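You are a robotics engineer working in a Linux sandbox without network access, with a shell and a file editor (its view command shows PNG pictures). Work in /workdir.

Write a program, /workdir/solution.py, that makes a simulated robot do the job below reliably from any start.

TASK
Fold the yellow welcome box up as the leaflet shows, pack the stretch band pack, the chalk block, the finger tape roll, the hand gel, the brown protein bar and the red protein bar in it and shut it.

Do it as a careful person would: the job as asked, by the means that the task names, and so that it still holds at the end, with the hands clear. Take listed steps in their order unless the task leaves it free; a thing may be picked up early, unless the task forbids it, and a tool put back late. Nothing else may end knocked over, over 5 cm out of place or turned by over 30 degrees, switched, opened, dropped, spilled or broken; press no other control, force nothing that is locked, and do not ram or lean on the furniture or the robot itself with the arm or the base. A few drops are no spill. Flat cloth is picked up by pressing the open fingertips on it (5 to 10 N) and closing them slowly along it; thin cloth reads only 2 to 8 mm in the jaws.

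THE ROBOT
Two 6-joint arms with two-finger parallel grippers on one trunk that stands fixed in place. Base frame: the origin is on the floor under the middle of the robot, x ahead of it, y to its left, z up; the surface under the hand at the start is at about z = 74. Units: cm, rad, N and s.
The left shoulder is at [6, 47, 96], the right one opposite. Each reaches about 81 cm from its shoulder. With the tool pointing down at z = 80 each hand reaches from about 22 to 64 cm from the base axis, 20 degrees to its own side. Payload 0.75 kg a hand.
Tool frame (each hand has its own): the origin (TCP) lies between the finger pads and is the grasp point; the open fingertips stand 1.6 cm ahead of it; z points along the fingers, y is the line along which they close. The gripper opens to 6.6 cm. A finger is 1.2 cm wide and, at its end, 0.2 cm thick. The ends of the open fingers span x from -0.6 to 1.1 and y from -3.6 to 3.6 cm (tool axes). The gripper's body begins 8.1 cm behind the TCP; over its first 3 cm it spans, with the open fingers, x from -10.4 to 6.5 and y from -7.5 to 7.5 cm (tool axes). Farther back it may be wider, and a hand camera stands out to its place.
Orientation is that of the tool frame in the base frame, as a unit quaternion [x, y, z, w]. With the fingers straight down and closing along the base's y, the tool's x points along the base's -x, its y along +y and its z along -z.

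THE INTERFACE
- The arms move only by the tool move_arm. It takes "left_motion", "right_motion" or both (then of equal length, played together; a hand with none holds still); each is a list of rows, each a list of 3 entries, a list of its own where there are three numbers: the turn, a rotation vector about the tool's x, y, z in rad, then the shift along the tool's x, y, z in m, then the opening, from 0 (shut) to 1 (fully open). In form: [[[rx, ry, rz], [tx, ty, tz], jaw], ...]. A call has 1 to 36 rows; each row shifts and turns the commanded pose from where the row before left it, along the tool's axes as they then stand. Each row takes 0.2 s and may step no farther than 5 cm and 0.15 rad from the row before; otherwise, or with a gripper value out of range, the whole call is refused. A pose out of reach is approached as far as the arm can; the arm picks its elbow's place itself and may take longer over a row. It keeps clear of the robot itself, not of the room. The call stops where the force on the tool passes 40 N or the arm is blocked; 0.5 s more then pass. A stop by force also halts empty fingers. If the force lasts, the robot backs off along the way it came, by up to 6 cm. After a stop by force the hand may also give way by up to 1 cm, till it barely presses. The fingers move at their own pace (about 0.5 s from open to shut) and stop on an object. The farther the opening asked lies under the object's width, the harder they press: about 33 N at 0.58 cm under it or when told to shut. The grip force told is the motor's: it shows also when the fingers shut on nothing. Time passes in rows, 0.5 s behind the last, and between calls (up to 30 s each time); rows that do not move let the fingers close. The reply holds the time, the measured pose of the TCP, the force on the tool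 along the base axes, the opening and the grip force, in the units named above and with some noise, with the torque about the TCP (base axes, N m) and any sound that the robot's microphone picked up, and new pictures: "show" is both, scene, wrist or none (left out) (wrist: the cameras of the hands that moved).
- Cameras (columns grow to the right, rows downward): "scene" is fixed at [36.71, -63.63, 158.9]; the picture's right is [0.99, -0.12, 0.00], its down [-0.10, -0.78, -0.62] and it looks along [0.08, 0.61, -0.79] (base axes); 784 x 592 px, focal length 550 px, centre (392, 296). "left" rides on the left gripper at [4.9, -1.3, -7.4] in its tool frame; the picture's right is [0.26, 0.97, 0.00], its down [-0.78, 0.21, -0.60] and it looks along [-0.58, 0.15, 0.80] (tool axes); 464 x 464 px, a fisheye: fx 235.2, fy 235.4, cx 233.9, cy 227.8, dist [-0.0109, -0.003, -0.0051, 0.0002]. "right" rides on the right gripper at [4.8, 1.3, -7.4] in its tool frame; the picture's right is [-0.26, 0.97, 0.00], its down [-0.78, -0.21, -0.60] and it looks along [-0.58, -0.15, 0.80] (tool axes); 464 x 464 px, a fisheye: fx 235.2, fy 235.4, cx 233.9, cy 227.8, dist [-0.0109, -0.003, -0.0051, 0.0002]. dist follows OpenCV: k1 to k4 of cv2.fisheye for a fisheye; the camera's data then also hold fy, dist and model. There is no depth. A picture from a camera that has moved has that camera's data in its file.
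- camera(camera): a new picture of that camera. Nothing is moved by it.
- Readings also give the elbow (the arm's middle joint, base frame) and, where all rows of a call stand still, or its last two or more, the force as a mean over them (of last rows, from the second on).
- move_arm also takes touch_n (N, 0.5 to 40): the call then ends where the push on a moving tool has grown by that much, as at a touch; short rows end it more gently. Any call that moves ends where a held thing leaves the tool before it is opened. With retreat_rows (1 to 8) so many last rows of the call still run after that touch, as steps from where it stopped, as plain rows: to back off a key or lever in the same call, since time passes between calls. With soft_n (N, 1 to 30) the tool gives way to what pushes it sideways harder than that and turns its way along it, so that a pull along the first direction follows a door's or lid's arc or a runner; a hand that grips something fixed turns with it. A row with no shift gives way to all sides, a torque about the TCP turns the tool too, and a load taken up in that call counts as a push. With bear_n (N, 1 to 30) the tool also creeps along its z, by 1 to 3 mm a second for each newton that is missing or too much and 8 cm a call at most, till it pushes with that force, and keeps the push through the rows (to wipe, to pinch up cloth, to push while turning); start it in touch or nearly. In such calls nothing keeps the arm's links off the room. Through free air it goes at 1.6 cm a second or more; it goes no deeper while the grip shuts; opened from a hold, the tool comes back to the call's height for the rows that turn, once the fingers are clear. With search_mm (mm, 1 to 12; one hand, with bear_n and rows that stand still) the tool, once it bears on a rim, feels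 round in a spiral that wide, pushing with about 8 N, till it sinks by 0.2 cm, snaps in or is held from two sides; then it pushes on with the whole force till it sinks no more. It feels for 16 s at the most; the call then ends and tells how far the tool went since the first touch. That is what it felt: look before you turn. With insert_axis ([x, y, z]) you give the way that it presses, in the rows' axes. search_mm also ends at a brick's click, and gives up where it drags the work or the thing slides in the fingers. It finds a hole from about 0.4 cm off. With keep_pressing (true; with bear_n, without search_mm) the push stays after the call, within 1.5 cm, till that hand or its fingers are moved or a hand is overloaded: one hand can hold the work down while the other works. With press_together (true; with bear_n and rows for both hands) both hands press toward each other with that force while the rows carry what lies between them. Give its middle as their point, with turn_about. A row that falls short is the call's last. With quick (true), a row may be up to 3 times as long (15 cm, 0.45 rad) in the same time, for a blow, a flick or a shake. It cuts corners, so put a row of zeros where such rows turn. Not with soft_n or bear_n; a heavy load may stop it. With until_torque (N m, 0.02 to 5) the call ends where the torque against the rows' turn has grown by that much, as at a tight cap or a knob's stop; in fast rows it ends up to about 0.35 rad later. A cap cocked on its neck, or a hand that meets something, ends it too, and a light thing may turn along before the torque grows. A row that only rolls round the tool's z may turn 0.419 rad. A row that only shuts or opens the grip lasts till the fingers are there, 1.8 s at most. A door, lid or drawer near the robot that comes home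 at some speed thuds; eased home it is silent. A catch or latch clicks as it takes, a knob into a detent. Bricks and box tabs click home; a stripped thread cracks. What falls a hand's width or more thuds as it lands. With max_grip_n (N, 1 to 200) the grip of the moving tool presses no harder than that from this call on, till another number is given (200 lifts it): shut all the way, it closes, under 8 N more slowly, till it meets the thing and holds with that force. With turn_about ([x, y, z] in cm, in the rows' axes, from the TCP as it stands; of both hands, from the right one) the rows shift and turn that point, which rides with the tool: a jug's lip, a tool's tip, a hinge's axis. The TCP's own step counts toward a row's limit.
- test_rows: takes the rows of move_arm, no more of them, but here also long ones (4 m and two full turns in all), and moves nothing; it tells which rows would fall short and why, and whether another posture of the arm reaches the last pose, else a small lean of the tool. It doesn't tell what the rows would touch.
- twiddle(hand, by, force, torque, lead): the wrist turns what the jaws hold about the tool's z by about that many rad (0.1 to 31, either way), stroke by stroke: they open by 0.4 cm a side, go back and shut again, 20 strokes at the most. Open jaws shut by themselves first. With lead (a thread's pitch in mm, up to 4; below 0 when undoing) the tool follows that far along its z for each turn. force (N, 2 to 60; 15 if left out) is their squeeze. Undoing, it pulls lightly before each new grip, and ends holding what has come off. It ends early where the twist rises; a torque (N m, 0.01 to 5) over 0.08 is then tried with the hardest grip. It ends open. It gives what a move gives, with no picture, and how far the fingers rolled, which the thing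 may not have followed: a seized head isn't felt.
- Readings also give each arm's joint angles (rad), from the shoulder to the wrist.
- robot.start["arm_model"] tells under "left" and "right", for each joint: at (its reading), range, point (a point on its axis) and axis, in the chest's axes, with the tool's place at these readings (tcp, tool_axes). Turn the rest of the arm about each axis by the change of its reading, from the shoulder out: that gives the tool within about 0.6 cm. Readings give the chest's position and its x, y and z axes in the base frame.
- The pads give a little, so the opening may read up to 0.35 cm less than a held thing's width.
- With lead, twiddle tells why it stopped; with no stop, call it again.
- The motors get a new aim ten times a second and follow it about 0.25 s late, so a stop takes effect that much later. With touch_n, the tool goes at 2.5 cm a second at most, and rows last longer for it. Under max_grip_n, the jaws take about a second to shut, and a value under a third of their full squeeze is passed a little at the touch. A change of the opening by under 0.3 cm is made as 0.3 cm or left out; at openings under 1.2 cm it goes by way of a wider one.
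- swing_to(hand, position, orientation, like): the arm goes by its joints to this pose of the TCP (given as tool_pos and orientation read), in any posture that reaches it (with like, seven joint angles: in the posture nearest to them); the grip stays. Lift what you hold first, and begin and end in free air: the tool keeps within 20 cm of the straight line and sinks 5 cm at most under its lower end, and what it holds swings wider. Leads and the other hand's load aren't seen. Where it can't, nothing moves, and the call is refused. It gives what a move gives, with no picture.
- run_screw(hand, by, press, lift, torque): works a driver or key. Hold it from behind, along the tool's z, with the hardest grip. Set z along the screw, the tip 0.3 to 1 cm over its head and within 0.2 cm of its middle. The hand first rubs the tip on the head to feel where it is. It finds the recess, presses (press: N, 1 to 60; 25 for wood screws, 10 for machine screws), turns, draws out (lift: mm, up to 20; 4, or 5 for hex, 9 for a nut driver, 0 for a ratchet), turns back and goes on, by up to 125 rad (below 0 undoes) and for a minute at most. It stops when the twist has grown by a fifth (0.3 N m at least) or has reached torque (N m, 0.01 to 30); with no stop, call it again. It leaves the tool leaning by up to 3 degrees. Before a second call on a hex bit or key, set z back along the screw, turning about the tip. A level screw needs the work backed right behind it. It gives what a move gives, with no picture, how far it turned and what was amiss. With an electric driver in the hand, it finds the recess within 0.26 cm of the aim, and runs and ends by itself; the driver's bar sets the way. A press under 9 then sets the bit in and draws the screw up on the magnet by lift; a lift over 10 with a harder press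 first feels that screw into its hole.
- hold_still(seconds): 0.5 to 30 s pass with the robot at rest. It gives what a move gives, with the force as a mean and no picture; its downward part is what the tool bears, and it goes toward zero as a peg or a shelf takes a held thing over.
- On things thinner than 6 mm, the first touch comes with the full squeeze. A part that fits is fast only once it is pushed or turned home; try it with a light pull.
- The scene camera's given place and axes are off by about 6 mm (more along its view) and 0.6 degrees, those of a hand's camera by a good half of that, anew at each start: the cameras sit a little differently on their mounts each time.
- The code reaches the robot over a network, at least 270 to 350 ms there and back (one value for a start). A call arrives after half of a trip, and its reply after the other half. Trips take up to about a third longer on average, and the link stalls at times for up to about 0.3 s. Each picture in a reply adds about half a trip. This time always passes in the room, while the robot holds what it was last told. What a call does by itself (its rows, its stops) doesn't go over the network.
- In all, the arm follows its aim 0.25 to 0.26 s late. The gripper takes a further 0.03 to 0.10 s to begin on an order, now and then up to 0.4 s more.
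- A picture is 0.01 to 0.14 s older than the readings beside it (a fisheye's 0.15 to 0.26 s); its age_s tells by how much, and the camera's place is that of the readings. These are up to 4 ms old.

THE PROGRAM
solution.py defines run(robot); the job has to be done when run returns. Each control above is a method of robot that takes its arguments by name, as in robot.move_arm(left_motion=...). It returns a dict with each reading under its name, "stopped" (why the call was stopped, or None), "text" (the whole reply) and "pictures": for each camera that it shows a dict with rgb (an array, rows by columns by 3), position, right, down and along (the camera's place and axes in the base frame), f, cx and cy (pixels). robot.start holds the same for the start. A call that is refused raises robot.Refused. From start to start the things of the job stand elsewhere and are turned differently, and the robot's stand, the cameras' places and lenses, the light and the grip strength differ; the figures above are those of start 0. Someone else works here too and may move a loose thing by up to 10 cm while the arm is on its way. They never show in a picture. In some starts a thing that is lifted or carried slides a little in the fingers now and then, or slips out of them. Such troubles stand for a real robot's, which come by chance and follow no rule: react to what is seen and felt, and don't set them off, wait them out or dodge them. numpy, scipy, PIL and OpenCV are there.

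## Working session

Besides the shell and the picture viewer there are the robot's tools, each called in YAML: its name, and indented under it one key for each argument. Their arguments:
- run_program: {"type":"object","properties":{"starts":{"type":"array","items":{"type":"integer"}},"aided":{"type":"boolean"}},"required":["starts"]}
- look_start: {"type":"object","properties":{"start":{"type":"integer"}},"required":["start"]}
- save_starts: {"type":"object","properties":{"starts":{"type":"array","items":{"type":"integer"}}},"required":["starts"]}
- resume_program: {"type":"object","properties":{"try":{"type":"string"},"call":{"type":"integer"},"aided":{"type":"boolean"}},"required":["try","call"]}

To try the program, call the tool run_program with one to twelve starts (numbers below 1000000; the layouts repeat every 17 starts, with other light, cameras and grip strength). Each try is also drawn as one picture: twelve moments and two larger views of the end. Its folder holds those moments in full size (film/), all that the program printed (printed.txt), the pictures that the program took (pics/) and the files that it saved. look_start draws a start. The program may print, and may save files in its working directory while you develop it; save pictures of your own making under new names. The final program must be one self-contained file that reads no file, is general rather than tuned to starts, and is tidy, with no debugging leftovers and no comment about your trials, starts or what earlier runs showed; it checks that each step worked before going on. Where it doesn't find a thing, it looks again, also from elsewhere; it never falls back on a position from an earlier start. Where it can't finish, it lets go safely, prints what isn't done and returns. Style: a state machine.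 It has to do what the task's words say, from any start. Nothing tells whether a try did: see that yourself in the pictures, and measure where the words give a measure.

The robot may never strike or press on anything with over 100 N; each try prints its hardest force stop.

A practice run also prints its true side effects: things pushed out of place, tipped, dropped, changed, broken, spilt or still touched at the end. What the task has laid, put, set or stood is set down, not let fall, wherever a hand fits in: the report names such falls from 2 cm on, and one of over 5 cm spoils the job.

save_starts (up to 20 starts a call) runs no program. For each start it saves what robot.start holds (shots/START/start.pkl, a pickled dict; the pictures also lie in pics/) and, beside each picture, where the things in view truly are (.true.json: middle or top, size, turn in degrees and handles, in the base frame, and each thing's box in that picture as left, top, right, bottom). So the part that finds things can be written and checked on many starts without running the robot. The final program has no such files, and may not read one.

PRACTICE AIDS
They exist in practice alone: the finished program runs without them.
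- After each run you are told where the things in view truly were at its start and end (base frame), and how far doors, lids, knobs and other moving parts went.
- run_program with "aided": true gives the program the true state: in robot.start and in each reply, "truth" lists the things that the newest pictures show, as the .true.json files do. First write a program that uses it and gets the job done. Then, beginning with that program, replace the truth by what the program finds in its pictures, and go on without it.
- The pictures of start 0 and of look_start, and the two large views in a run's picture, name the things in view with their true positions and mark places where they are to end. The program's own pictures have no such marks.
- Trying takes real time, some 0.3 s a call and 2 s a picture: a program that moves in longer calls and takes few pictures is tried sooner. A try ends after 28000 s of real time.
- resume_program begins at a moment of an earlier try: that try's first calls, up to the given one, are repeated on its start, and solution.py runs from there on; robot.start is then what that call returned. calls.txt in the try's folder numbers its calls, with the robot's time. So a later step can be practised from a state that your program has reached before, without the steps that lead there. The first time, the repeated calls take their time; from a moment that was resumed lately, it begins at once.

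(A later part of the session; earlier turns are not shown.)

```bash
cd /workdir && wc -l dev/*.py && cat mk.sh && cat dev/motion.py
```

```text
    73 dev/base0.py
   123 dev/box.py
   107 dev/dbg.py
    27 dev/e1.py
    35 dev/e10.py
    29 dev/e11.py
    20 dev/e12.py
    11 dev/e2.py
    24 dev/e3.py
     7 dev/e4.py
    11 dev/e5.py
    17 dev/e6.py
    12 dev/e7.py
    13 dev/e8.py
    20 dev/e9.py
   524 dev/hands.py
   207 dev/hands_old1.py
   273 dev/hands_old2.py
   321 dev/hands_old3.py
   390 dev/hands_old4.py
   490 dev/hands_old5.py
   204 dev/job.py
    24 dev/kin0.py
   271 dev/motion.py
    72 dev/p1.py
   130 dev/packer.py
   171 dev/plan.py
    70 dev/prim0.py
   238 dev/sight.py
   233 dev/sight_old1.py
    71 dev/things.py
    26 dev/x1.py
  4244 total
#!/bin/bash
# usage: mk.sh [python lines for the debug build]
cd /workdir/dev; cat motion.py box.py sight.py plan.py things.py hands.py packer.py job.py dbg.py > ../solution.py; printf '%s\n' "$@" >> ../solution.py; python3 -m py_compile ../solution.py; date
from collections import namedtuple
from functools import cached_property
from itertools import combinations, product
from types import MappingProxyType

import numpy as np
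import cv2
from scipy.optimize import least_squares
from scipy.spatial.transform import Rotation

UP = np.array([0.0, 0.0, 1.0])
TABLE = 74.0
FULL_OPENING = 6.6


class Setback(Exception):
    """A step did not go as planned and may be tried again."""


def unit(v):
    v = np.asarray(v, float)
    return v / max(np.linalg.norm(v), 1e-12)


def level(v):
    return unit([v[0], v[1], 0.0])


def rot(v):
    return cv2.Rodrigues(np.asarray(v, float))[0]


def rotvec(R):
    return Rotation.from_matrix(R).as_rotvec()


def spin(axis, degrees):
    return rot(unit(axis) * np.radians(degrees))


def leaning(toward, degrees):
    """Direction that points down, leant by so many degrees toward a level direction."""
    a = np.radians(degrees)
    return level(toward) * np.sin(a) - UP * np.cos(a)


def tool_axes(z, x=None, y=None):
    """Tool orientation with the fingers along z and its x (or y) axis as near as may be to the one given."""
    z = unit(z)
    if x is None:
        x = np.cross(y, z)
    x = unit(x - z * np.dot(x, z))
    return np.stack([x, np.cross(z, x), z], 1)


Pose = namedtuple('Pose', 'R p jaw load', defaults=(None, None, None, np.zeros(6)))


def lowest_corner(R, y=0.0):
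    """The lowest point of a fingertip's end, in the tool's axes."""
    return np.array([0.42 - 0.52 * np.clip(R[2, 0] / 0.1, -1, 1), y, 1.6])


def touching(R, point, jaw=0.0, finger=0, force=(0, 0, 0)):
    """The pose in which a fingertip (-1, 1, or 0 for both) lies at a point and pushes with a force."""
    reach = R @ lowest_corner(R, finger * jaw / 2)
    return Pose(R, point - reach, jaw, np.r_[force, np.cross(reach, force)])


def raised(pose, height):
    return Pose(pose.R, pose.p + UP * height, pose.jaw)


class Kinematics:
    JOINTS = [0, 1, 3, 4, 5, 6]
    WEIGHT = np.array([1, 1, 1, 20, 20, 20.0])

    def __init__(self, model, chest):
        j = self.JOINTS
        self.q0 = np.array(model['at'])[j]
        self.limits = np.array(model['range'])[j]
        self.points = np.array(model['point'])[j] + chest
        self.axes = np.array([unit(a) for a in np.array(model['axis'])[j]])
        self.p0 = np.array(model['tcp']) + chest
        self.R0 = Rotation.from_matrix(np.array(model['tool_axes']).T).as_matrix()
        self.shoulder = self.points[1]

    def chain(self, q):
        R, t, axes, points = np.eye(3), np.zeros(3), [], []
        for a, c, dq in zip(self.axes, self.points, q - self.q0):
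            axes.append(R @ a)
            points.append(R @ c + t)
            r = rot(a * dq)
            t = R @ (c - r @ c) + t
            R = R @ r
        return R @ self.R0, R @ self.p0 + t, np.array(axes), np.array(points)

    def forward(self, q):
        return self.chain(q)[:2]

    def jacobian(self, q):
        _, p, axes, points = self.chain(q)
        return np.vstack([np.cross(axes, p - points).T, axes.T])

    def inverse(self, R, p, q):
        """Joint angles near q for a tool pose, and how far they miss it."""
        q = np.array(q, float)
        for _ in range(40):
            R1, p1, axes, points = self.chain(q)
            e = np.r_[p - p1, cv2.Rodrigues(R @ R1.T)[0].ravel()] * self.WEIGHT
            if np.linalg.norm(e) < 2e-3:
                break
            J = np.vstack([np.cross(axes, p1 - points).T, axes.T]) * self.WEIGHT[:, None]
            d = np.linalg.solve(J.T @ J + 0.1 * np.eye(6), J.T @ e)
            q = np.clip(q + d * min(1.0, 0.4 / np.abs(d).max()), self.limits[:, 0], self.limits[:, 1])
        return q, float(np.linalg.norm(e))

    def solve(self, R, p):
        """Joint angles for a tool pose in the usual posture, elbow up and wrist bent down."""
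        x, y, _ = p - R[:, 2] * 20 - self.shoulder
        return self.inverse(R, p, [np.arctan2(y, x) * self.axes[0, 2], 0.6, 1.0, 0.0, 1.3, 0.0])


class Arm:
    """One arm. Rows are planned in joint space, so that sag and friction lag can be made up for."""
    FRICTION = np.array([5.4, 12.5, 6.8, 2.5, 1.5, 4.0]) / 1000
    SAG = np.array([0.0, 22.0, 9.0, 0.0, 0.0, 0.0]) / 1000
    STIFFNESS = np.array([70, 285, 165, 40, 60, 15.0]) * 100

    def __init__(self, name, reading):
        self.name = name
        self.kin = Kinematics(reading['arm_model'][name], np.array(reading['chest position']))
        self.offset = np.zeros(6)
        self.camera_shift, self.camera_turn, self.table_tint = np.zeros(3), np.eye(3), None
        self.read(reading)
        self.jaw = self.opening
        self.load = np.zeros(6)
        self.sense = np.zeros(6)
        self.bias = np.zeros(6)
        self.q = self.q_now
        self.aim = self.command = (self.R, self.p)
        self.lost = True

    def read(self, reading):
        n = self.name
        self.told = Rotation.from_quat(reading[n + '_orientation']).as_matrix(), np.array(reading[n + '_tool_pos'], float)
        self.opening = reading[n + '_opening']
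        self.force = np.array(reading.get(n + '_mean force', reading[n + '_wrist_force']), float)
        joints = np.array(reading[n + '_joint angles'])[Kinematics.JOINTS]
        self.q_now = self.kin.inverse(*self.told, joints)[0] + self.offset
        self.R, self.p = self.kin.forward(self.q_now)

    def view(self, picture):
        """A picture of this arm's camera, put where the camera truly is."""
        view = View(picture)
        R, p = self.told
        view.eye = self.p + self.R @ ((view.eye - p) @ R + self.camera_shift)
        view.R = self.R @ self.camera_turn @ R.T @ view.R
        return view

    def give(self, q, load):
        return self.kin.jacobian(q).T @ load / self.STIFFNESS

    def lead(self, q, p):
        """What has to be added to joint angles q for the arm to come to rest at them, bearing its load."""
        weight = np.ones(6)
        weight[1] = np.linalg.norm((p - self.kin.shoulder)[:2]) / 55
        return weight * (self.FRICTION * self.sense - self.SAG) + self.give(q, self.load) + self.bias - self.offset

    def rebase(self):
        """Take the pose that is read as the one aimed at, with the command left as it is."""
        q_command = self.kin.inverse(*self.command, self.q_now)[0]
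        self.bias += q_command - self.q_now - self.lead(self.q_now, self.p)
        self.q, self.aim = self.q_now, (self.R, self.p)

    def rows(self, way, step, turn):
        """Rows that lead through poses; what a pose leaves open stays as it is."""
        out = []
        for R1, p1, jaw1, load1 in way:
            (R0, p0), jaw0, load0 = self.aim, self.jaw, self.load
            R1 = R0 if R1 is None else R1
            p1 = p0 if p1 is None else np.asarray(p1, float)
            jaw1 = jaw0 if jaw1 is None else jaw1
            w = rotvec(R0.T @ R1)
            n = 1 + int(max(np.linalg.norm(p1 - p0) / step, np.linalg.norm(w) / turn, np.linalg.norm((load1 - load0)[:3]) / 6))
            for t in np.arange(1, n + 1) / n:
                R, p = R0 @ rot(w * t), p0 + (p1 - p0) * t
                q = self.kin.inverse(R, p, self.q)[0]
                self.sense = np.clip(self.sense + (q - self.q) / 0.002, -1, 1)
                self.bias = self.bias * np.exp(-np.linalg.norm(p - self.aim[1]) / 10)
                self.q, self.aim = q, (R, p)
                self.jaw, self.load = jaw0 + (jaw1 - jaw0) * t, load0 + (load1 - load0) * t
                out += self.rows_to(*self.kin.forward(q + self.lead(q, p)))
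        return out

    def rows_to(self, R, p):
        Rc, pc = self.command
        w = rotvec(Rc.T @ R)
        n = int(max(np.linalg.norm(p - pc) / 4.9, np.linalg.norm(w) / 0.145)) + 1
        out = []
        for k in range(n):
            shift = (Rc @ rot(w * k / n)).T @ (p - pc) / n / 100
            out.append([(w / n).tolist(), shift.tolist(), float(np.clip(self.jaw / FULL_OPENING, 0, 1))])
        self.command = (R, p)
        return out


class Rig:
    """Both arms behind one robot interface."""

    def __init__(self, robot):
        self.robot = robot
        self.reply = robot.start
        self.left, self.right = Arm('left', robot.start), Arm('right', robot.start)
        self.arms = (self.left, self.right)
        self.clicks = 0

    def take(self, reply):
        self.reply = reply
        self.clicks += str(reply.get('heard')).count('click')
        for arm in self.arms:
            arm.read(reply)
        return reply

    def swing(self, arm, R, p, q=None):
        """Go to a pose by the joints; after this the commanded pose is known exactly."""
        q = arm.kin.inverse(R, p, arm.q_now if q is None else q)[0] - arm.offset
        R, p = arm.kin.forward(q)
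        self.take(self.robot.swing_to(hand=arm.name, position=[float(c) for c in p],
                                      orientation=Rotation.from_matrix(R).as_quat().tolist(),
                                      like=np.insert(q, 2, 0.0).tolist()))
        arm.command, arm.lost = (R, p), False
        arm.sense = np.sign(q + arm.offset - arm.q)
        arm.rebase()

    def move(self, ways, step=3.5, turn=0.12, rest=0, show=None, **options):
        """Run {arm: waypoints} together. Returns False if the robot stopped the motion."""
        plans = {arm: arm.rows(way, step, turn) for arm, way in ways.items()}
        length = max(len(rows) for rows in plans.values()) + rest
        for arm, rows in plans.items():
            rows += [[[0, 0, 0], [0, 0, 0], rows[-1][2]]] * (length - len(rows))
        for first in range(0, length, 36):
            call = {arm.name + '_motion': rows[first:first + 36] for arm, rows in plans.items()}
            if show and first + 36 >= length:
                call['show'] = show
            reply = self.take(self.robot.move_arm(**call, **options))
            if reply['stopped'] or 'out of reach' in reply['text']:
                for arm in plans:
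                    arm.command, arm.lost, arm.load = arm.told, True, np.zeros(6)
                    arm.rebase()
                return False
        return True

    def go(self, arm, *way, **options):
        return self.move({arm: way}, **options)

    def settle(self, arm, tolerance=0.12, tries=2):
        """Work off what is left of the position error, in free air."""
        R, p = arm.aim
        for _ in range(tries):
            if np.linalg.norm(arm.p - p) < tolerance:
                break
            arm.rebase()
            self.go(arm, Pose(R, p))

    def wait(self, seconds):
        self.take(self.robot.hold_still(seconds=seconds))

    def picture(self, arm):
        self.go(arm, Pose(load=arm.load), show='wrist')
        return self.reply['pictures'][arm.name]
```

```bash
cd /workdir && cat dev/box.py dev/plan.py
```

```text
CARD = 0.3
U, V = np.array([1.0, 0.0, 0.0]), np.array([0.0, 1.0, 0.0])


class Panel:
    """A convex piece of the blank, in the flat blank's axes; its hinge runs through pivot, and it lies toward out."""

    def __init__(self, parent, pivot, out, outline):
        self.parent = parent
        self.pivot = np.array([*pivot, CARD / 2])
        self.out = np.array([*out, 0.0])
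        self.axis = np.cross(self.out, UP)
        outline = np.array(outline, float)
        self.outline = outline if cv2.contourArea(outline.astype(np.float32), True) > 0 else outline[::-1]
        along = np.roll(self.outline, -1, 0) - self.outline
        self.normals = along[:, ::-1] * [1, -1] / np.linalg.norm(along, axis=1)[:, None]
        self.offsets = (self.normals * self.outline).sum(1)
        self.width = ((self.outline - pivot) @ np.array(out)).max()

    def covers(self, uv):
        return (uv @ self.normals.T <= self.offsets).all(-1)


def lay_out_blank():
    def strip(half, v0, v1, taper=0.0):
        return [(-half, v0), (half, v0), (half - taper, v1), (taper - half, v1)]

    panels = {'base': Panel(None, (0, 0), (0, 1), strip(10.65, -8.65, 8.65)),
              'front': Panel('base', (0, 8.65), (0, 1), strip(10.8, 8.65, 14.15)),
              'rim': Panel('front', (0, 14.15), (0, 1), strip(10.3, 14.15, 14.81)),
              'inner': Panel('rim', (0, 14.81), (0, 1), strip(10.3, 14.81, 20.15)),
              'back': Panel('base', (0, -8.65), (0, -1), strip(10.8, -8.65, -14.16)),
              'lid': Panel('back', (0, -14.16), (0, -1), strip(10.21, -14.16, -30.48)),
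              'tuck': Panel('lid', (0, -30.48), (0, -1), strip(9.7, -30.48, -35.1, 1.0))}
    for side, s in (('near', -1), ('far', 1)):
        flip = np.array([s, 1])
        panels[side + ' side'] = Panel('base', (s * 10.65, 0), (s, 0),
                                       np.array([(10.65, -8.31), (16.15, -8.31), (16.15, 8.31), (10.65, 8.31)]) * flip)
        panels[side + ' wing'] = Panel('lid', (s * 10.21, -22.3), (s, 0), np.array(
            [(10.21, -14.7), (12.05, -15.4), (13.1, -16.6), (14.05, -18.15), (14.88, -20.2), (14.88, -27.9), (10.21, -29.9)]) * flip)
        panels[side + ' tab'] = Panel('inner', (s * 6.0, 20.15), (0, 1),
                                      np.array([(4.2, 20.15), (7.7, 20.15), (7.5, 20.45), (4.4, 20.45)]) * flip)
        for end, t in (('front', 1), ('back', -1)):
            panels[f'{side} {end} ear'] = Panel(side + ' side', (s * 13.4, t * 8.31), (0, t), np.array(
                [(11.0, 8.31), (16.0, 8.31), (16.0, 12.1), (15.12, 14.3), (11.0, 14.3)]) * [s, t])
    return panels


PANELS = lay_out_blank()


def carried_by(name):
    return [name] + [n for key, panel in PANELS.items() if panel.parent == name for n in carried_by(key)]


def sample_edges(spacing=0.5):
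    """Points along every panel's outline: {name: (points, outward normals, whether the edge is a crease)}."""
    samples = {}
    for name, panel in PANELS.items():
        points, normals = [], []
        for a, b, normal in zip(panel.outline, np.roll(panel.outline, -1, 0), panel.normals):
            n = int(np.linalg.norm(b - a) / spacing)
            points += [a + (b - a) * (k + 0.5) / n for k in range(n)]
            normals += [normal] * n
        points, normals = np.array(points), np.array(normals)
        joined = [other for key, other in PANELS.items() if key == panel.parent or other.parent == name]
        crease = np.any([other.covers(points + normals * 0.02) for other in joined], 0)
        samples[name] = (np.c_[points, np.full(len(points), CARD / 2)], np.c_[normals, np.zeros(len(points))], crease)
    return samples


EDGES = sample_edges()
EDGE_OWNERS = np.array([name for name, (points, _, _) in EDGES.items() for _ in points])


class Box:
    """The box's pose (origin under the middle of its floor, v toward its front) and its folds in degrees."""

    def __init__(self, R, p, folds=None):
        self.R, self.p = np.array(R, float), np.array(p, float)
        self.folds = MappingProxyType({name: 0.0 for name in PANELS} if folds is None else dict(folds))

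    def __call__(self, u, v=None, z=0.0):
        return self.p + self.R @ (u if v is None else np.array([u, v, z], float))

    def folded(self, folds):
        return Box(self.R, self.p, {**self.folds, **folds})

    @property
    def yaw(self):
        return np.degrees(np.arctan2(self.R[1, 0], self.R[0, 0]))

    @cached_property
    def frames(self):
        """For each panel the turn and shift that take it from the flat blank to where it is."""
        frames = {}
        for name, panel in PANELS.items():
            R, t = frames.get(panel.parent, (self.R, self.p))
            r = spin(panel.axis, self.folds[name])
            frames[name] = (R @ r, R @ (panel.pivot - r @ panel.pivot) + t)
        return frames

    @cached_property
    def heights(self):
        return {name: (PANELS[name].outline @ R[2, :2]).max() + t[2] for name, (R, t) in self.frames.items()}

    @property
    def top(self):
        """The height that a hand has to pass over; a raised lid is gone round instead."""
        lid = carried_by('back') if self.folds['back'] > 35 and self.folds['lid'] < 45 else ()
        return max(height for name, height in self.heights.items() if name not in lid)

    def depth(self, eye, rays):
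        """How far along each ray the first panel lies."""
        nearest = np.full(len(rays), np.inf)
        for name, (R, t) in self.frames.items():
            start, way = (eye - t) @ R, rays @ R
            far = (CARD / 2 - start[2]) / np.where(np.abs(way[:, 2]) < 1e-6, 1e-6, way[:, 2])
            hit = (far > 0) & PANELS[name].covers(start[:2] + way[:, :2] * far[:, None])
            nearest = np.where(hit, np.minimum(nearest, far), nearest)
        return nearest


ARM_REACH = 60.2
WRIST = 20.0
STAND_FRONT, STAND_TOP = 19.5, 83.8
FAR_LIMIT = 64.0
ENOUGH, TOO_TIGHT = 1.5, -0.6
FINGER_BALLS = np.array([[0.3, 0.4, 0.0, 0.7], [0.2, 0.9, -1.6, 1.2], [0, 1.4, -3.7, 1.8], [0, 1.6, -6.0, 2.2]])
BODY_BALLS = np.array([[0, y, -8.9, 2.7] for y in (-5.7, -2.9, 0, 2.9, 5.7)]
                      + [[4.9, 0, -8.3, 2.5], [-5, 0, -12.3, 2.3], [-8.2, 0, -11, 3.1],
                         [0, 0, -13, 3.8], [0, 0, -17, 3.4], [0, 0, -WRIST, 3.7]])
TIP_BALLS = 4


def balls(arm, poses):
    """Balls (x, y, z, radius) that wrap the hand and forearm in each pose; those at the fingertips come first."""
    out = []
    for R, p, jaw, _ in poses:
        finger = FINGER_BALLS + [0, jaw / 2, 0, 0]
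        hand = np.vstack([np.stack([finger, finger * [1, -1, 1, 1]], 1).reshape(-1, 4), BODY_BALLS])
        hand[:, :3] = hand[:, :3] @ R.T + p
        span = hand[-1, :3] - arm.kin.shoulder
        rise = np.sqrt(max(ARM_REACH ** 2 - span @ span, 0)) / 2
        toward_elbow = unit(UP * rise - span / 2)
        out.append(np.vstack([hand] + [np.r_[hand[-1, :3] + toward_elbow * d, 3.2] for d in (6, 12, 18)]))
    return np.array(out)


def gap_between(a, b):
    a, b = a.reshape(-1, 4), b.reshape(-1, 4)
    return (np.linalg.norm(a[:, None, :3] - b[:, :3], axis=-1) - a[:, None, 3] - b[:, 3]).min()


def gap_to_box(body, box, skip=()):
    body, gap = body.reshape(-1, 4), np.inf
    for name, (R, t) in box.frames.items():
        panel = PANELS[name]
        if name not in skip and box.heights[name] > TABLE + 0.8:
            own = (body[:, :3] - t) @ R
            beside = (own[:, :2] @ panel.normals.T - panel.offsets).max(1).clip(0)
            gap = min(gap, (np.hypot(beside, own[:, 2] - CARD / 2) - body[:, 3]).min() - CARD / 2)
    return gap


def margins(arm, poses, box, skip=(), far=FAR_LIMIT):
    """What is to spare, in cm, in reach and toward the table, the robot's stand, the leaflet and the box."""
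    body = balls(arm, poses)
    upper = body[:, TIP_BALLS:].reshape(-1, 4)
    wrists = np.array([p - R[:, 2] * WRIST for R, p, _, _ in poses])
    off_stand = np.hypot((upper[:, 0] - STAND_FRONT).clip(0), (upper[:, 2] - STAND_TOP).clip(0))
    return np.array([(ARM_REACH - np.linalg.norm(wrists - arm.kin.shoulder, axis=1).max() - 1.0) * 0.7,
                     (upper[:, 2] - upper[:, 3]).min() - TABLE,
                     (off_stand - upper[:, 3]).min(),
                     far - (upper[:, 0] + upper[:, 3] - 0.5 * (upper[:, 2] - TABLE)).max(),
                     gap_to_box(body, box, skip)])


def followable(arm, poses):
    q = arm.kin.solve(*poses[0][:2])[0]
    for R, p, _, load in poses:
        q, miss = arm.kin.inverse(R, p, q)
        if miss > 0.02 or q[1] + max(arm.give(q, load)[1], 0.02) > 1.16 or q[4] < 0.22 or abs(q[5]) > 2.98:
            return False
    return True


class Candidate:
    """One way for an arm to do something; its poses are worked out and checked only when asked for."""

    def __init__(self, arm, option, poses_of, box, limits):
        self.arm, self.option, self.poses_of, self.box, self.limits = arm, option, poses_of, box, limits

    @cached_property
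    def poses(self):
        return self.poses_of(*self.option)

    @cached_property
    def spare(self):
        ends = self.poses[::max(1, len(self.poses) - 1)]
        approach = [above(pose, self.box, part) for pose in ends for part in (0.25, 0.6)]
        return margins(self.arm, self.poses + approach, self.box, **self.limits).min()

    @cached_property
    def body(self):
        return balls(self.arm, self.poses + [above(pose, self.box) for pose in self.poses])

    @cached_property
    def followable(self):
        return followable(self.arm, self.poses)


def candidates(arm, options, poses_of, box, **limits):
    return [Candidate(arm, option, poses_of, box, limits) for option in options]


def choose(dislike, *groups):
    """One candidate from each group: the least disliked ones that leave enough room, to each other as well."""
    best, best_rating = None, -np.inf
    rated = [(dislike(*(value for one in team for value in one.option)), team) for team in product(*groups)]
    for cost, team in sorted(rated, key=lambda entry: entry[0]):
        needed = max(best_rating + cost, TOO_TIGHT)
        if needed >= ENOUGH:
            break
        if all(one.spare > needed for one in team):
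            spare = min([one.spare for one in team] + [gap_between(a.body, b.body) - 1.5 for a, b in combinations(team, 2)])
            if spare > needed and all(one.followable for one in team):
                best, best_rating = team, min(spare, ENOUGH) - cost
    if best is None:
        raise Setback('a place is out of reach')
    return [value for one in best for value in one.option]


def above(pose, box, part=1.0):
    """The pose drawn up, and a little back along the fingers, till they clear the box."""
    lowest = min((pose.p + pose.R @ lowest_corner(pose.R, y))[2] for y in (-3.3, 3.3))
    rise = max(0.0, max(TABLE + 8.5, box.top + 2.5) - lowest) * part
    slant = pose.R[:, 2] * [1, 1, 0]
    return Pose(pose.R, pose.p + (UP - slant * min(1.0, 0.3 / max(np.linalg.norm(slant), 1e-6))) * rise, pose.jaw)


class Hinge:
    """A panel's hinge as it lies in the room: out points along the unfolded panel, up the way it folds."""

    def __init__(self, box, name):
        panel = PANELS[name]
        R, t = box.frames[panel.parent]
        self.middle, self.axis, self.out, self.up = R @ panel.pivot + t, R @ panel.axis, R @ panel.out, R @ UP
        self.width = {'front': 11.2, 'rim': 6.0}.get(name, panel.width)
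        self.length = np.ptp(panel.outline @ panel.axis[:2])

    def radial(self, degrees):
        return spin(self.axis, degrees) @ self.out

    def point(self, along, radius, degrees, behind=0.0):
        """A point beside the panel's back when it is folded by so many degrees."""
        return self.middle + self.axis * along + self.radial(degrees) * radius - self.radial(degrees + 90) * behind

    def tool(self, arm, tilt, lean, flip=1):
        """Jaws across a level hinge, leant along it away from the shoulder and tilted about it; and the outer finger."""
        away = self.axis * np.sign(self.axis @ (self.middle - arm.kin.shoulder))
        R = spin(self.axis, tilt) @ tool_axes(leaning(away, lean), x=-away * flip)
        return R, np.sign(R[:, 1] @ self.out)

    def torque(self, degrees, rest):
        """About what the crease resists with, in N cm."""
        return CREASE_TORQUE * self.length * np.clip((degrees - rest) / (18 + 0.6 * max(rest, 0)), 0, 1)


CREASE_TORQUE = 1.1


def rest_after(peak):
    return 0.63 * (peak - 10)


FINGER_TIP = np.array([[-0.1, 0.0, 1.6], [0.95, 0.0, 1.6], [0.95, 0.2, 1.6], [-0.1, 0.2, 1.6]])
FINGER_TAPER = np.array([[-0.3, 0.0, -1], [0.14, 0.0, -1], [0.14, 0.5, -1], [-0.3, 0.5, -1]])


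def tip_against(R, finger, point, push, edgeward, depth):
    """Where a fingertip's middle lies when the finger, so deep inside a panel's free edge, pushes on it at a point."""
    mirror = np.array([1, finger, 1])
    corners = ((FINGER_TIP - FINGER_TIP.mean(0)) * mirror) @ R.T
    taper = (FINGER_TAPER * mirror) @ R.T
    hull = np.vstack([corners, corners + taper * (depth / (taper @ edgeward).clip(0.6))[:, None]])
    return point - push * (hull @ push).max()


def with_tip_at(R, jaw, finger, tip, force=(0, 0, 0)):
    reach = R @ ((FINGER_TIP.mean(0) + [0, jaw / 2, 0]) * [1, finger, 1])
    return Pose(R, tip - reach, float(jaw), np.r_[force, np.cross(reach, force)])
```

```bash
cd /workdir && cat dev/hands.py | head -300
```

```text
DIG, THRUST = 10.0, 11.0
ROLLED = ('front', 'rim', 'inner')
FINGER_BALL_COUNT = 2 * len(FINGER_BALLS)


class Hands:
    """Both hands and what they know of the box: getting about, looking, sliding the card and holding it down."""

    def __init__(self, robot):
        self.rig = Rig(robot)
        self.left, self.right = self.rig.arms
        self.box = flat_box(40, -8, 0)
        self.holder = self.placed = None
        self.ease = 0.0

    def other(self, arm):
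        return self.right if arm is self.left else self.left

    def move(self, ways, **options):
        if not self.rig.move(ways, **options):
            raise Setback('an arm was stopped')

    def go(self, arm, *way, **options):
        self.move({arm: way}, **options)

    def note_folds(self, folds):
        self.box = self.box.folded(folds)

    def lift(self, arm):
        if arm is self.holder:
            self.holder = None
        self.rig.go(arm, Pose(), above(Pose(*arm.aim, arm.jaw), self.box))
        if arm.lost:
            self.rig.swing(arm, arm.R, arm.p + UP * 1.5)

    def travel(self, arm, pose):
        """Go to a pose over the top of everything; the other hand makes room if it is in the way."""
        if arm.lost or arm is self.holder:
            self.lift(arm)
        start, goal = above(Pose(*arm.aim, arm.jaw), self.box), above(pose, self.box)
        q0, q1 = arm.kin.inverse(start.R, start.p, arm.q)[0], arm.kin.solve(goal.R, goal.p)[0]
        stages = np.linspace(0, 1, 3 + int(np.abs(q1 - q0).max() / 0.27))[1:-1]
        way = [start] + [above(Pose(*arm.kin.forward(q0 + (q1 - q0) * t), pose.jaw), self.box) for t in stages] + [goal, pose]
        other = self.other(arm)
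        if gap_between(balls(arm, way[1:]), balls(other, [Pose(*other.aim, other.jaw)])) < 0.7:
            self.park(other)
        self.go(arm, *way, turn=0.14)

    def park(self, arm):
        p = np.array([33, np.sign(arm.kin.shoulder[1]) * 32, TABLE + 20])
        if np.linalg.norm(arm.aim[1] - p) > 1:
            self.travel(arm, Pose(tool_axes(-UP, x=-level(p - arm.kin.shoulder)), p, FULL_OPENING))

    def sight_blank(self, arm):
        """Fits of the flat blank in pictures from several postures, for the calibration."""
        self.park(self.other(arm))
        side, shots, mounts = np.sign(arm.kin.shoulder[1]), [], []
        for (u, v, z), lean, bank, roll in (((0, 5, 15), 10, 0, 0), ((-8, 2, 11), 0, 15, 60),
                                            ((6, 8, 12), 30, -15, -50), ((8, -6, 11), 35, 10, 30)):
            p = self.box(u, v * side - 6, z)
            away = level(p - arm.kin.shoulder)
            R = spin(away, bank * side) @ tool_axes(leaning(away, lean), x=-away) @ spin(UP, roll * side)
            beyond = np.linalg.norm(p - R[:, 2] * WRIST - arm.kin.shoulder) - ARM_REACH + 2.5
            self.travel(arm, Pose(R, p - away * max(beyond, 0), FULL_OPENING))
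            picture = self.rig.picture(arm)
            shots.append((View(picture), arm.told[0], arm.q_now))
            mounts.append(find_mount(picture, arm))
        arm.camera_shift = np.median([mount for mount in mounts if mount is not None] or [np.zeros(3)], 0)
        sightings = []
        for view, R, q in shots:
            view.eye = view.eye + R @ arm.camera_shift
            seen, agreement, covariance = fit_outline(view, search_box([view], self.box, 4.5, 5), LOOSE)
            if agreement > 0.7:
                sightings.append((arm, q, seen, covariance))
        if len(sightings) < 3:
            raise Setback(f'the {arm.name} camera does not find the blank')
        arm.table_tint = table_tint([view for view, _, _ in shots], self.box)
        return sightings

    def calibrate(self):
        for arm in self.rig.arms:
            arm.offset, arm.camera_turn = np.zeros(6), np.eye(3)
            arm.read(self.rig.reply)
            arm.rebase()
        self.box = calibrate(self.rig.arms, self.sight_blank(self.left) + self.sight_blank(self.right), self.box)
        for arm in self.rig.arms:
            arm.read(self.rig.reply)
            arm.rebase()

    def view(self, arm):
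        return arm.view(self.rig.picture(arm))

    def view_down(self, arm, point, height=13):
        """A picture from over a point of the table."""
        away = level(point - arm.kin.shoulder)

        def poses(lean, back):
            return [Pose(tool_axes(leaning(away, lean), x=-away), point + UP * height + away * (4 - back), FULL_OPENING)]
        options = product(range(10, 50, 5), (0, 4, 8, 12))
        option = choose(lambda lean, back: lean / 100 + back / 10, candidates(arm, options, poses, self.box))
        self.travel(arm, poses(*option)[0])
        return self.view(arm)

    def locate(self, view, folds=()):
        """Bring the box's place and these folds up to date from a picture; tells how far the box has moved."""
        slack = {name: 4 for name, angle in self.box.folds.items() if angle > 3}
        if 3 < self.box.folds['front'] < 80:
            slack.update(front=10, inner=15)

        def fitted(box):
            bent, agreement, _ = fit_outline(view, box, slack=slack | dict.fromkeys(folds, 25))
            for name in folds:
                box = box.folded({name: measure_fold(view, bent.folded({name: box.folds[name]}), name)})
                bent = bent.folded({name: box.folds[name]})
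            if folds:
                bent, agreement, _ = fit_outline(view, bent, reaches=(10, 7, 5, 4), slack=slack | dict.fromkeys(folds, 4))
            return agreement, flat_box(*bent.p[:2], bent.yaw, box.folds)
        agreement, box = fitted(self.box)
        if agreement < 0.6:
            better, elsewhere = fitted(search_box([view], self.box, 12, 30))
            if better > agreement + 0.15:
                agreement, box = better, elsewhere
        if agreement < 0.45:
            raise Setback('the box is not seen as expected')
        moved = max(np.linalg.norm(box(u, v) - self.box(u, v)) for u, v in product((-10, 10), (-8, 8)))
        self.box = box
        return moved

    def survey(self, arm, u, v, folds=()):
        self.locate(self.view_down(arm, self.box(u, v)), folds)

    def confirm(self, arm):
        """A last look before the hand goes to work."""
        if self.locate(self.view(arm)) > 2.0:
            raise Setback('the box has moved')

    def pressing(self, arm, point, lean, roll, bank=0.0, force=0.0):
        away = level(point - arm.kin.shoulder)
        R = spin(away, bank) @ tool_axes(leaning(away, lean), x=-away) @ spin(UP, roll)
        return touching(R, point, force=-UP * force)

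    def drag(self, goal, spots, traction):
        """Slide the card to a goal with a fingertip of each hand on it, at spots {arm: (u, v)}.

        The card follows only a share {arm: traction} of a finger's way, so the fingers go farther. Gives the shares found."""
        start = self.box
        turn = (goal.yaw - start.yaw + 180) % 360 - 180
        ways, tracks = {}, {}
        for arm, spot in spots.items():
            shift = goal(*spot) - start(*spot)
            slip = unit(shift) * min(np.linalg.norm(shift) * (1 / traction[arm] - 1) + 0.15, 6.0)
            tracks[arm] = track = [flat_box(*(start.p + (goal.p - start.p) * t)[:2], start.yaw + turn * t)(*spot, CARD)
                                   + slip * (t - 0.5) for t in np.linspace(0, 1, 9)]

            def poses(lean, roll, k=0):
                return [self.pressing(arm, track[k], lean, roll)]
            option = choose(lambda lean, roll: lean / 200 - min(0, margins(arm, poses(lean, roll, -1), goal).min() - 1),
                            candidates(arm, product(range(10, 41, 5), (-30, 0, 30)), poses, start))
            first = poses(*option)[0]
            ways[arm] = [first] + [touching(first.R, point - UP * 0.1, force=unit(shift) * 4.5 * (k > 0) - UP * 9)
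                                   for k, point in enumerate(track)]
            self.travel(arm, above(first, start))
        self.confirm(self.right)
        self.move({arm: [raised(way[0], 1.0)] for arm, way in ways.items()})
        self.move({arm: way[:2] for arm, way in ways.items()}, step=0.6)
        self.move({arm: way[2:] for arm, way in ways.items()}, step=2.0)
        self.box = goal
        lifted = {arm: raised(Pose(arm.aim[0], arm.p, 0.0), 1.0) for arm in ways}
        self.move({arm: [pose, above(pose, self.box)] for arm, pose in lifted.items()})
        self.survey(self.right, 0, -14)
        strokes = {arm: track[-1] - track[0] for arm, track in tracks.items()}
        return {arm: np.clip(((self.box(*spots[arm]) - start(*spots[arm])) @ stroke + 3 * traction[arm]) / (stroke @ stroke + 3), 0.4, 1)
                for arm, stroke in strokes.items()}

    def straddle_front(self, arm, height, goal):
        """Lower the open jaws astride the rolled front wall; gives the like pose for the box at a goal."""
        def poses(lean):
            return [with_tip_at(Hinge(box, 'front').tool(arm, 0, lean)[0], 3.4, 0, box(0, 8.3, height)) for box in (self.box, goal)]
        option = choose(lambda lean: lean / 20, candidates(arm, product(range(0, 36, 5)), poses, self.box, skip=PANELS))
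        self.travel(arm, above(poses(*option)[0], self.box))
        self.confirm(arm)
        self.go(arm, above(poses(*option)[0], self.box))
        self.rig.settle(arm)
        self.go(arm, poses(*option)[0], step=1.5)
        return poses(*option)[1]

    def haul(self, arm, goal):
        """Slide the box to a goal by its front wall."""
        end = self.straddle_front(arm, 3.8, goal)
        self.go(arm, Pose(jaw=0.0), rest=3, max_grip_n=20)
        if arm.opening < 0.55:
            raise Setback('the jaws miss the front wall')
        self.go(arm, end._replace(jaw=0.0), step=1.2, turn=0.05, rest=1)
        self.box = goal
        self.go(arm, Pose(jaw=3.4), rest=2, max_grip_n=200)
        self.lift(arm)
        self.survey(arm, 0, 2)

    def place(self, place):
        """Bring the card to a place (x, y, yaw) on the table, unless it lies there."""
        x, y, yaw = place
        spots = {self.left: (0, 0) if self.box.folds['front'] > 10 else (-2, 12), self.right: (0, -22)}
        turning = abs(self.box.yaw - yaw) * 0.3 / max(np.linalg.norm(self.box.p[:2] - [x, y]), 1)
        traction = dict.fromkeys(spots, np.interp(turning, (0, 1), (0.97, 0.68)))
        for slack in (1.8 if place == self.placed else 1.0, 0.9, 1.0, 1.2, 1.5, 2.0):
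            if np.linalg.norm(self.box.p[:2] - [x, y]) < slack and abs(self.box.yaw - yaw) < 2.5 * slack:
                self.placed = place
                return
            if slack < 2.0 and self.box.folds['inner'] > 80:
                self.haul(self.left, flat_box(x, y, yaw, self.box.folds))
            elif slack < 2.0:
                traction = self.drag(flat_box(x, y, yaw, self.box.folds), spots, traction)
        raise Setback('the card does not slide to its place')

    def set_to_work(self, arm, options, poses, skip, dislike, panel, unease, force, later=None):
        """Bring a hand over the start of its work, and press a flat panel down with the other where unease(point) is least."""
        other, force = self.other(arm), force - self.ease
        corners = PANELS[panel].outline
        spots = product(*[np.linspace(low + 1.9, high - 1.9, 8) for low, high in zip(corners.min(0), corners.max(0))])
        points = [self.box(*spot, CARD) for spot in spots]
        works = candidates(arm, options, lambda *option: poses(*option, count=6), self.box, skip=skip)
        works = sorted((work for work in works if work.spare > TOO_TIGHT),
                       key=lambda work: dislike(*work.option) - min(work.spare, ENOUGH))[:24]
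        uneases = {(work.option, k): unease(point, *work.option) for work in works for k, point in enumerate(points)}
        likely = sorted(range(len(points)), key=lambda k: min((uneases[work.option, k] for work in works), default=0)
                        + max(0, np.linalg.norm((points[k] - other.kin.shoulder)[:2]) - 67) / 3)[:21]

        def hold(k, lean, roll, bank, push=0.0):
            return self.pressing(other, points[k] - UP * 0.1 * (push > 0), lean, roll, bank, push)

        def cost(*values):
            option, (k, lean, roll, bank) = values[:-4], values[-4:]
            return dislike(*option) + uneases[option, k] + lean / 200 + 0.5 * (lean > 40) + abs(roll) / 500 + abs(bank) / 100
        holds = candidates(other, product(likely, range(10, 48, 6), range(-90, 91, 30), (-15, 0, 15)),
                           lambda *option: [hold(*option, force)], later or self.box)
        values = choose(cost, works, holds)
        option, grip = values[:-4], values[-4:]
        self.travel(arm, above(poses(*option, count=6)[0], self.box))
        self.travel(other, raised(hold(*grip), 0.8))
        pressed = self.rig.go(other, hold(*grip), hold(*grip, force - 9), step=0.5, rest=1)
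        missing = np.clip(force - np.linalg.norm(other.force), -5, 10)
        if not (pressed and self.rig.go(other, hold(*grip, force - 9 + missing))):
            self.ease = min(self.ease + 2, 6)
            raise Setback('the holding hand was stopped')
        self.holder = other
        self.confirm(arm)
        return option


class Folder(Hands):
    """The folds."""

    def edge_pose(self, arm, hinge, along, tilt, lean, flip, angle, push=0.0, outside=0.0, down=0.0):
        """The outer fingertip against a flap's edge. It turns with the flap, for it slips off at a slant of 45 degrees."""
        R, outer = hinge.tool(arm, -min(tilt, 37 - angle), lean, flip)
        lift = hinge.radial(angle + 90) * hinge.torque(angle, 0) / hinge.width * (push > 0)
        force = lift - hinge.radial(angle) * push - UP * down
        return touching(R, hinge.point(along, hinge.width + outside, angle, CARD / 2), FULL_OPENING, outer, force)

    def start_flap(self, arm, hinge, option, peak):
        """Raise a flat flap by friction, with a fingertip pushed hard against its edge, till the crease takes a set.

        Gives how far from its expected place the edge was felt."""
        def pose(*how):
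            return self.edge_pose(arm, hinge, *option, *how)
        self.go(arm, raised(pose(0, 0, 1.2), 0.7))
        self.rig.settle(arm, 0.3, 1)
        self.go(arm, pose(0, 0, 1.2, 4), pose(0, 5, -0.15, 4), step=0.7, rest=1)
        miss = arm.p - pose(0).p
        felt = np.clip(miss - hinge.axis * (miss @ hinge.axis), [-0.8, -0.8, -0.5], [0.8, 0.8, 0.25])
        hinge.middle = hinge.middle + felt
        holding = Pose(load=self.holder.load)
        bracing = Pose(load=holding.load + np.r_[hinge.out * THRUST * 0.3, 0, 0, 0])
        self.move({arm: [pose(0, 0, 0.5, 3), pose(0, 0, 0.5, DIG), pose(0, THRUST, 0, DIG)],
                   self.holder: [holding] * 3 + [bracing]}, step=0.7)
        self.go(arm, *[pose(angle, THRUST) for angle in np.linspace(4, peak, 5)], step=1.2)
        self.move({arm: [pose(22, THRUST / 2), pose(12, 0, 1.2)], self.holder: [holding]}, step=0.8)
        return felt

    def sweep_poses(self, arm, name, peak, along, tilt, lean, flip, count):
        """Poses in which the outer finger's pad gets under a flap's raised edge and takes it over to a peak angle."""
        hinge, rest = Hinge(self.box, name), self.box.folds[name]
        R, outer = hinge.tool(arm, -tilt, lean, flip)
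        flush = 88 - tilt
        first = min(hinge.width * np.sin(np.radians(min(rest, 90))), 1.7)
        poses = []
        for angle in np.linspace(rest, peak, count):
            depth = max(first, np.interp(angle, (30, flush), (0.0, 1.7)))
            tip = hinge.point(along, hinge.width, angle, CARD / 2) - hinge.radial(max(angle, flush)) * depth
            push = hinge.radial(angle + 90) * hinge.torque(angle, rest) / (hinge.width - depth * (angle > flush))
            thrust = -hinge.radial(angle) * np.interp(angle, (30, 60), (4, 0)) - UP * 3 * (tip[2] < TABLE + 0.3)
            poses.append(touching(R, tip, FULL_OPENING, outer, push + thrust))
        return [Pose(R, poses[0].p + hinge.out * 1.2, FULL_OPENING, poses[0].load * [0, 0, 1, 0, 0, 0])] + poses

    def fold_flap(self, arm, name, alongs, panel, peak, hold=31, press=0, dwell=0, slant=10):
        """Fold a flap about its level hinge to a peak angle, from which it springs back part of the way.

        The front wall is started at its rim, where two creases share the bend."""
```

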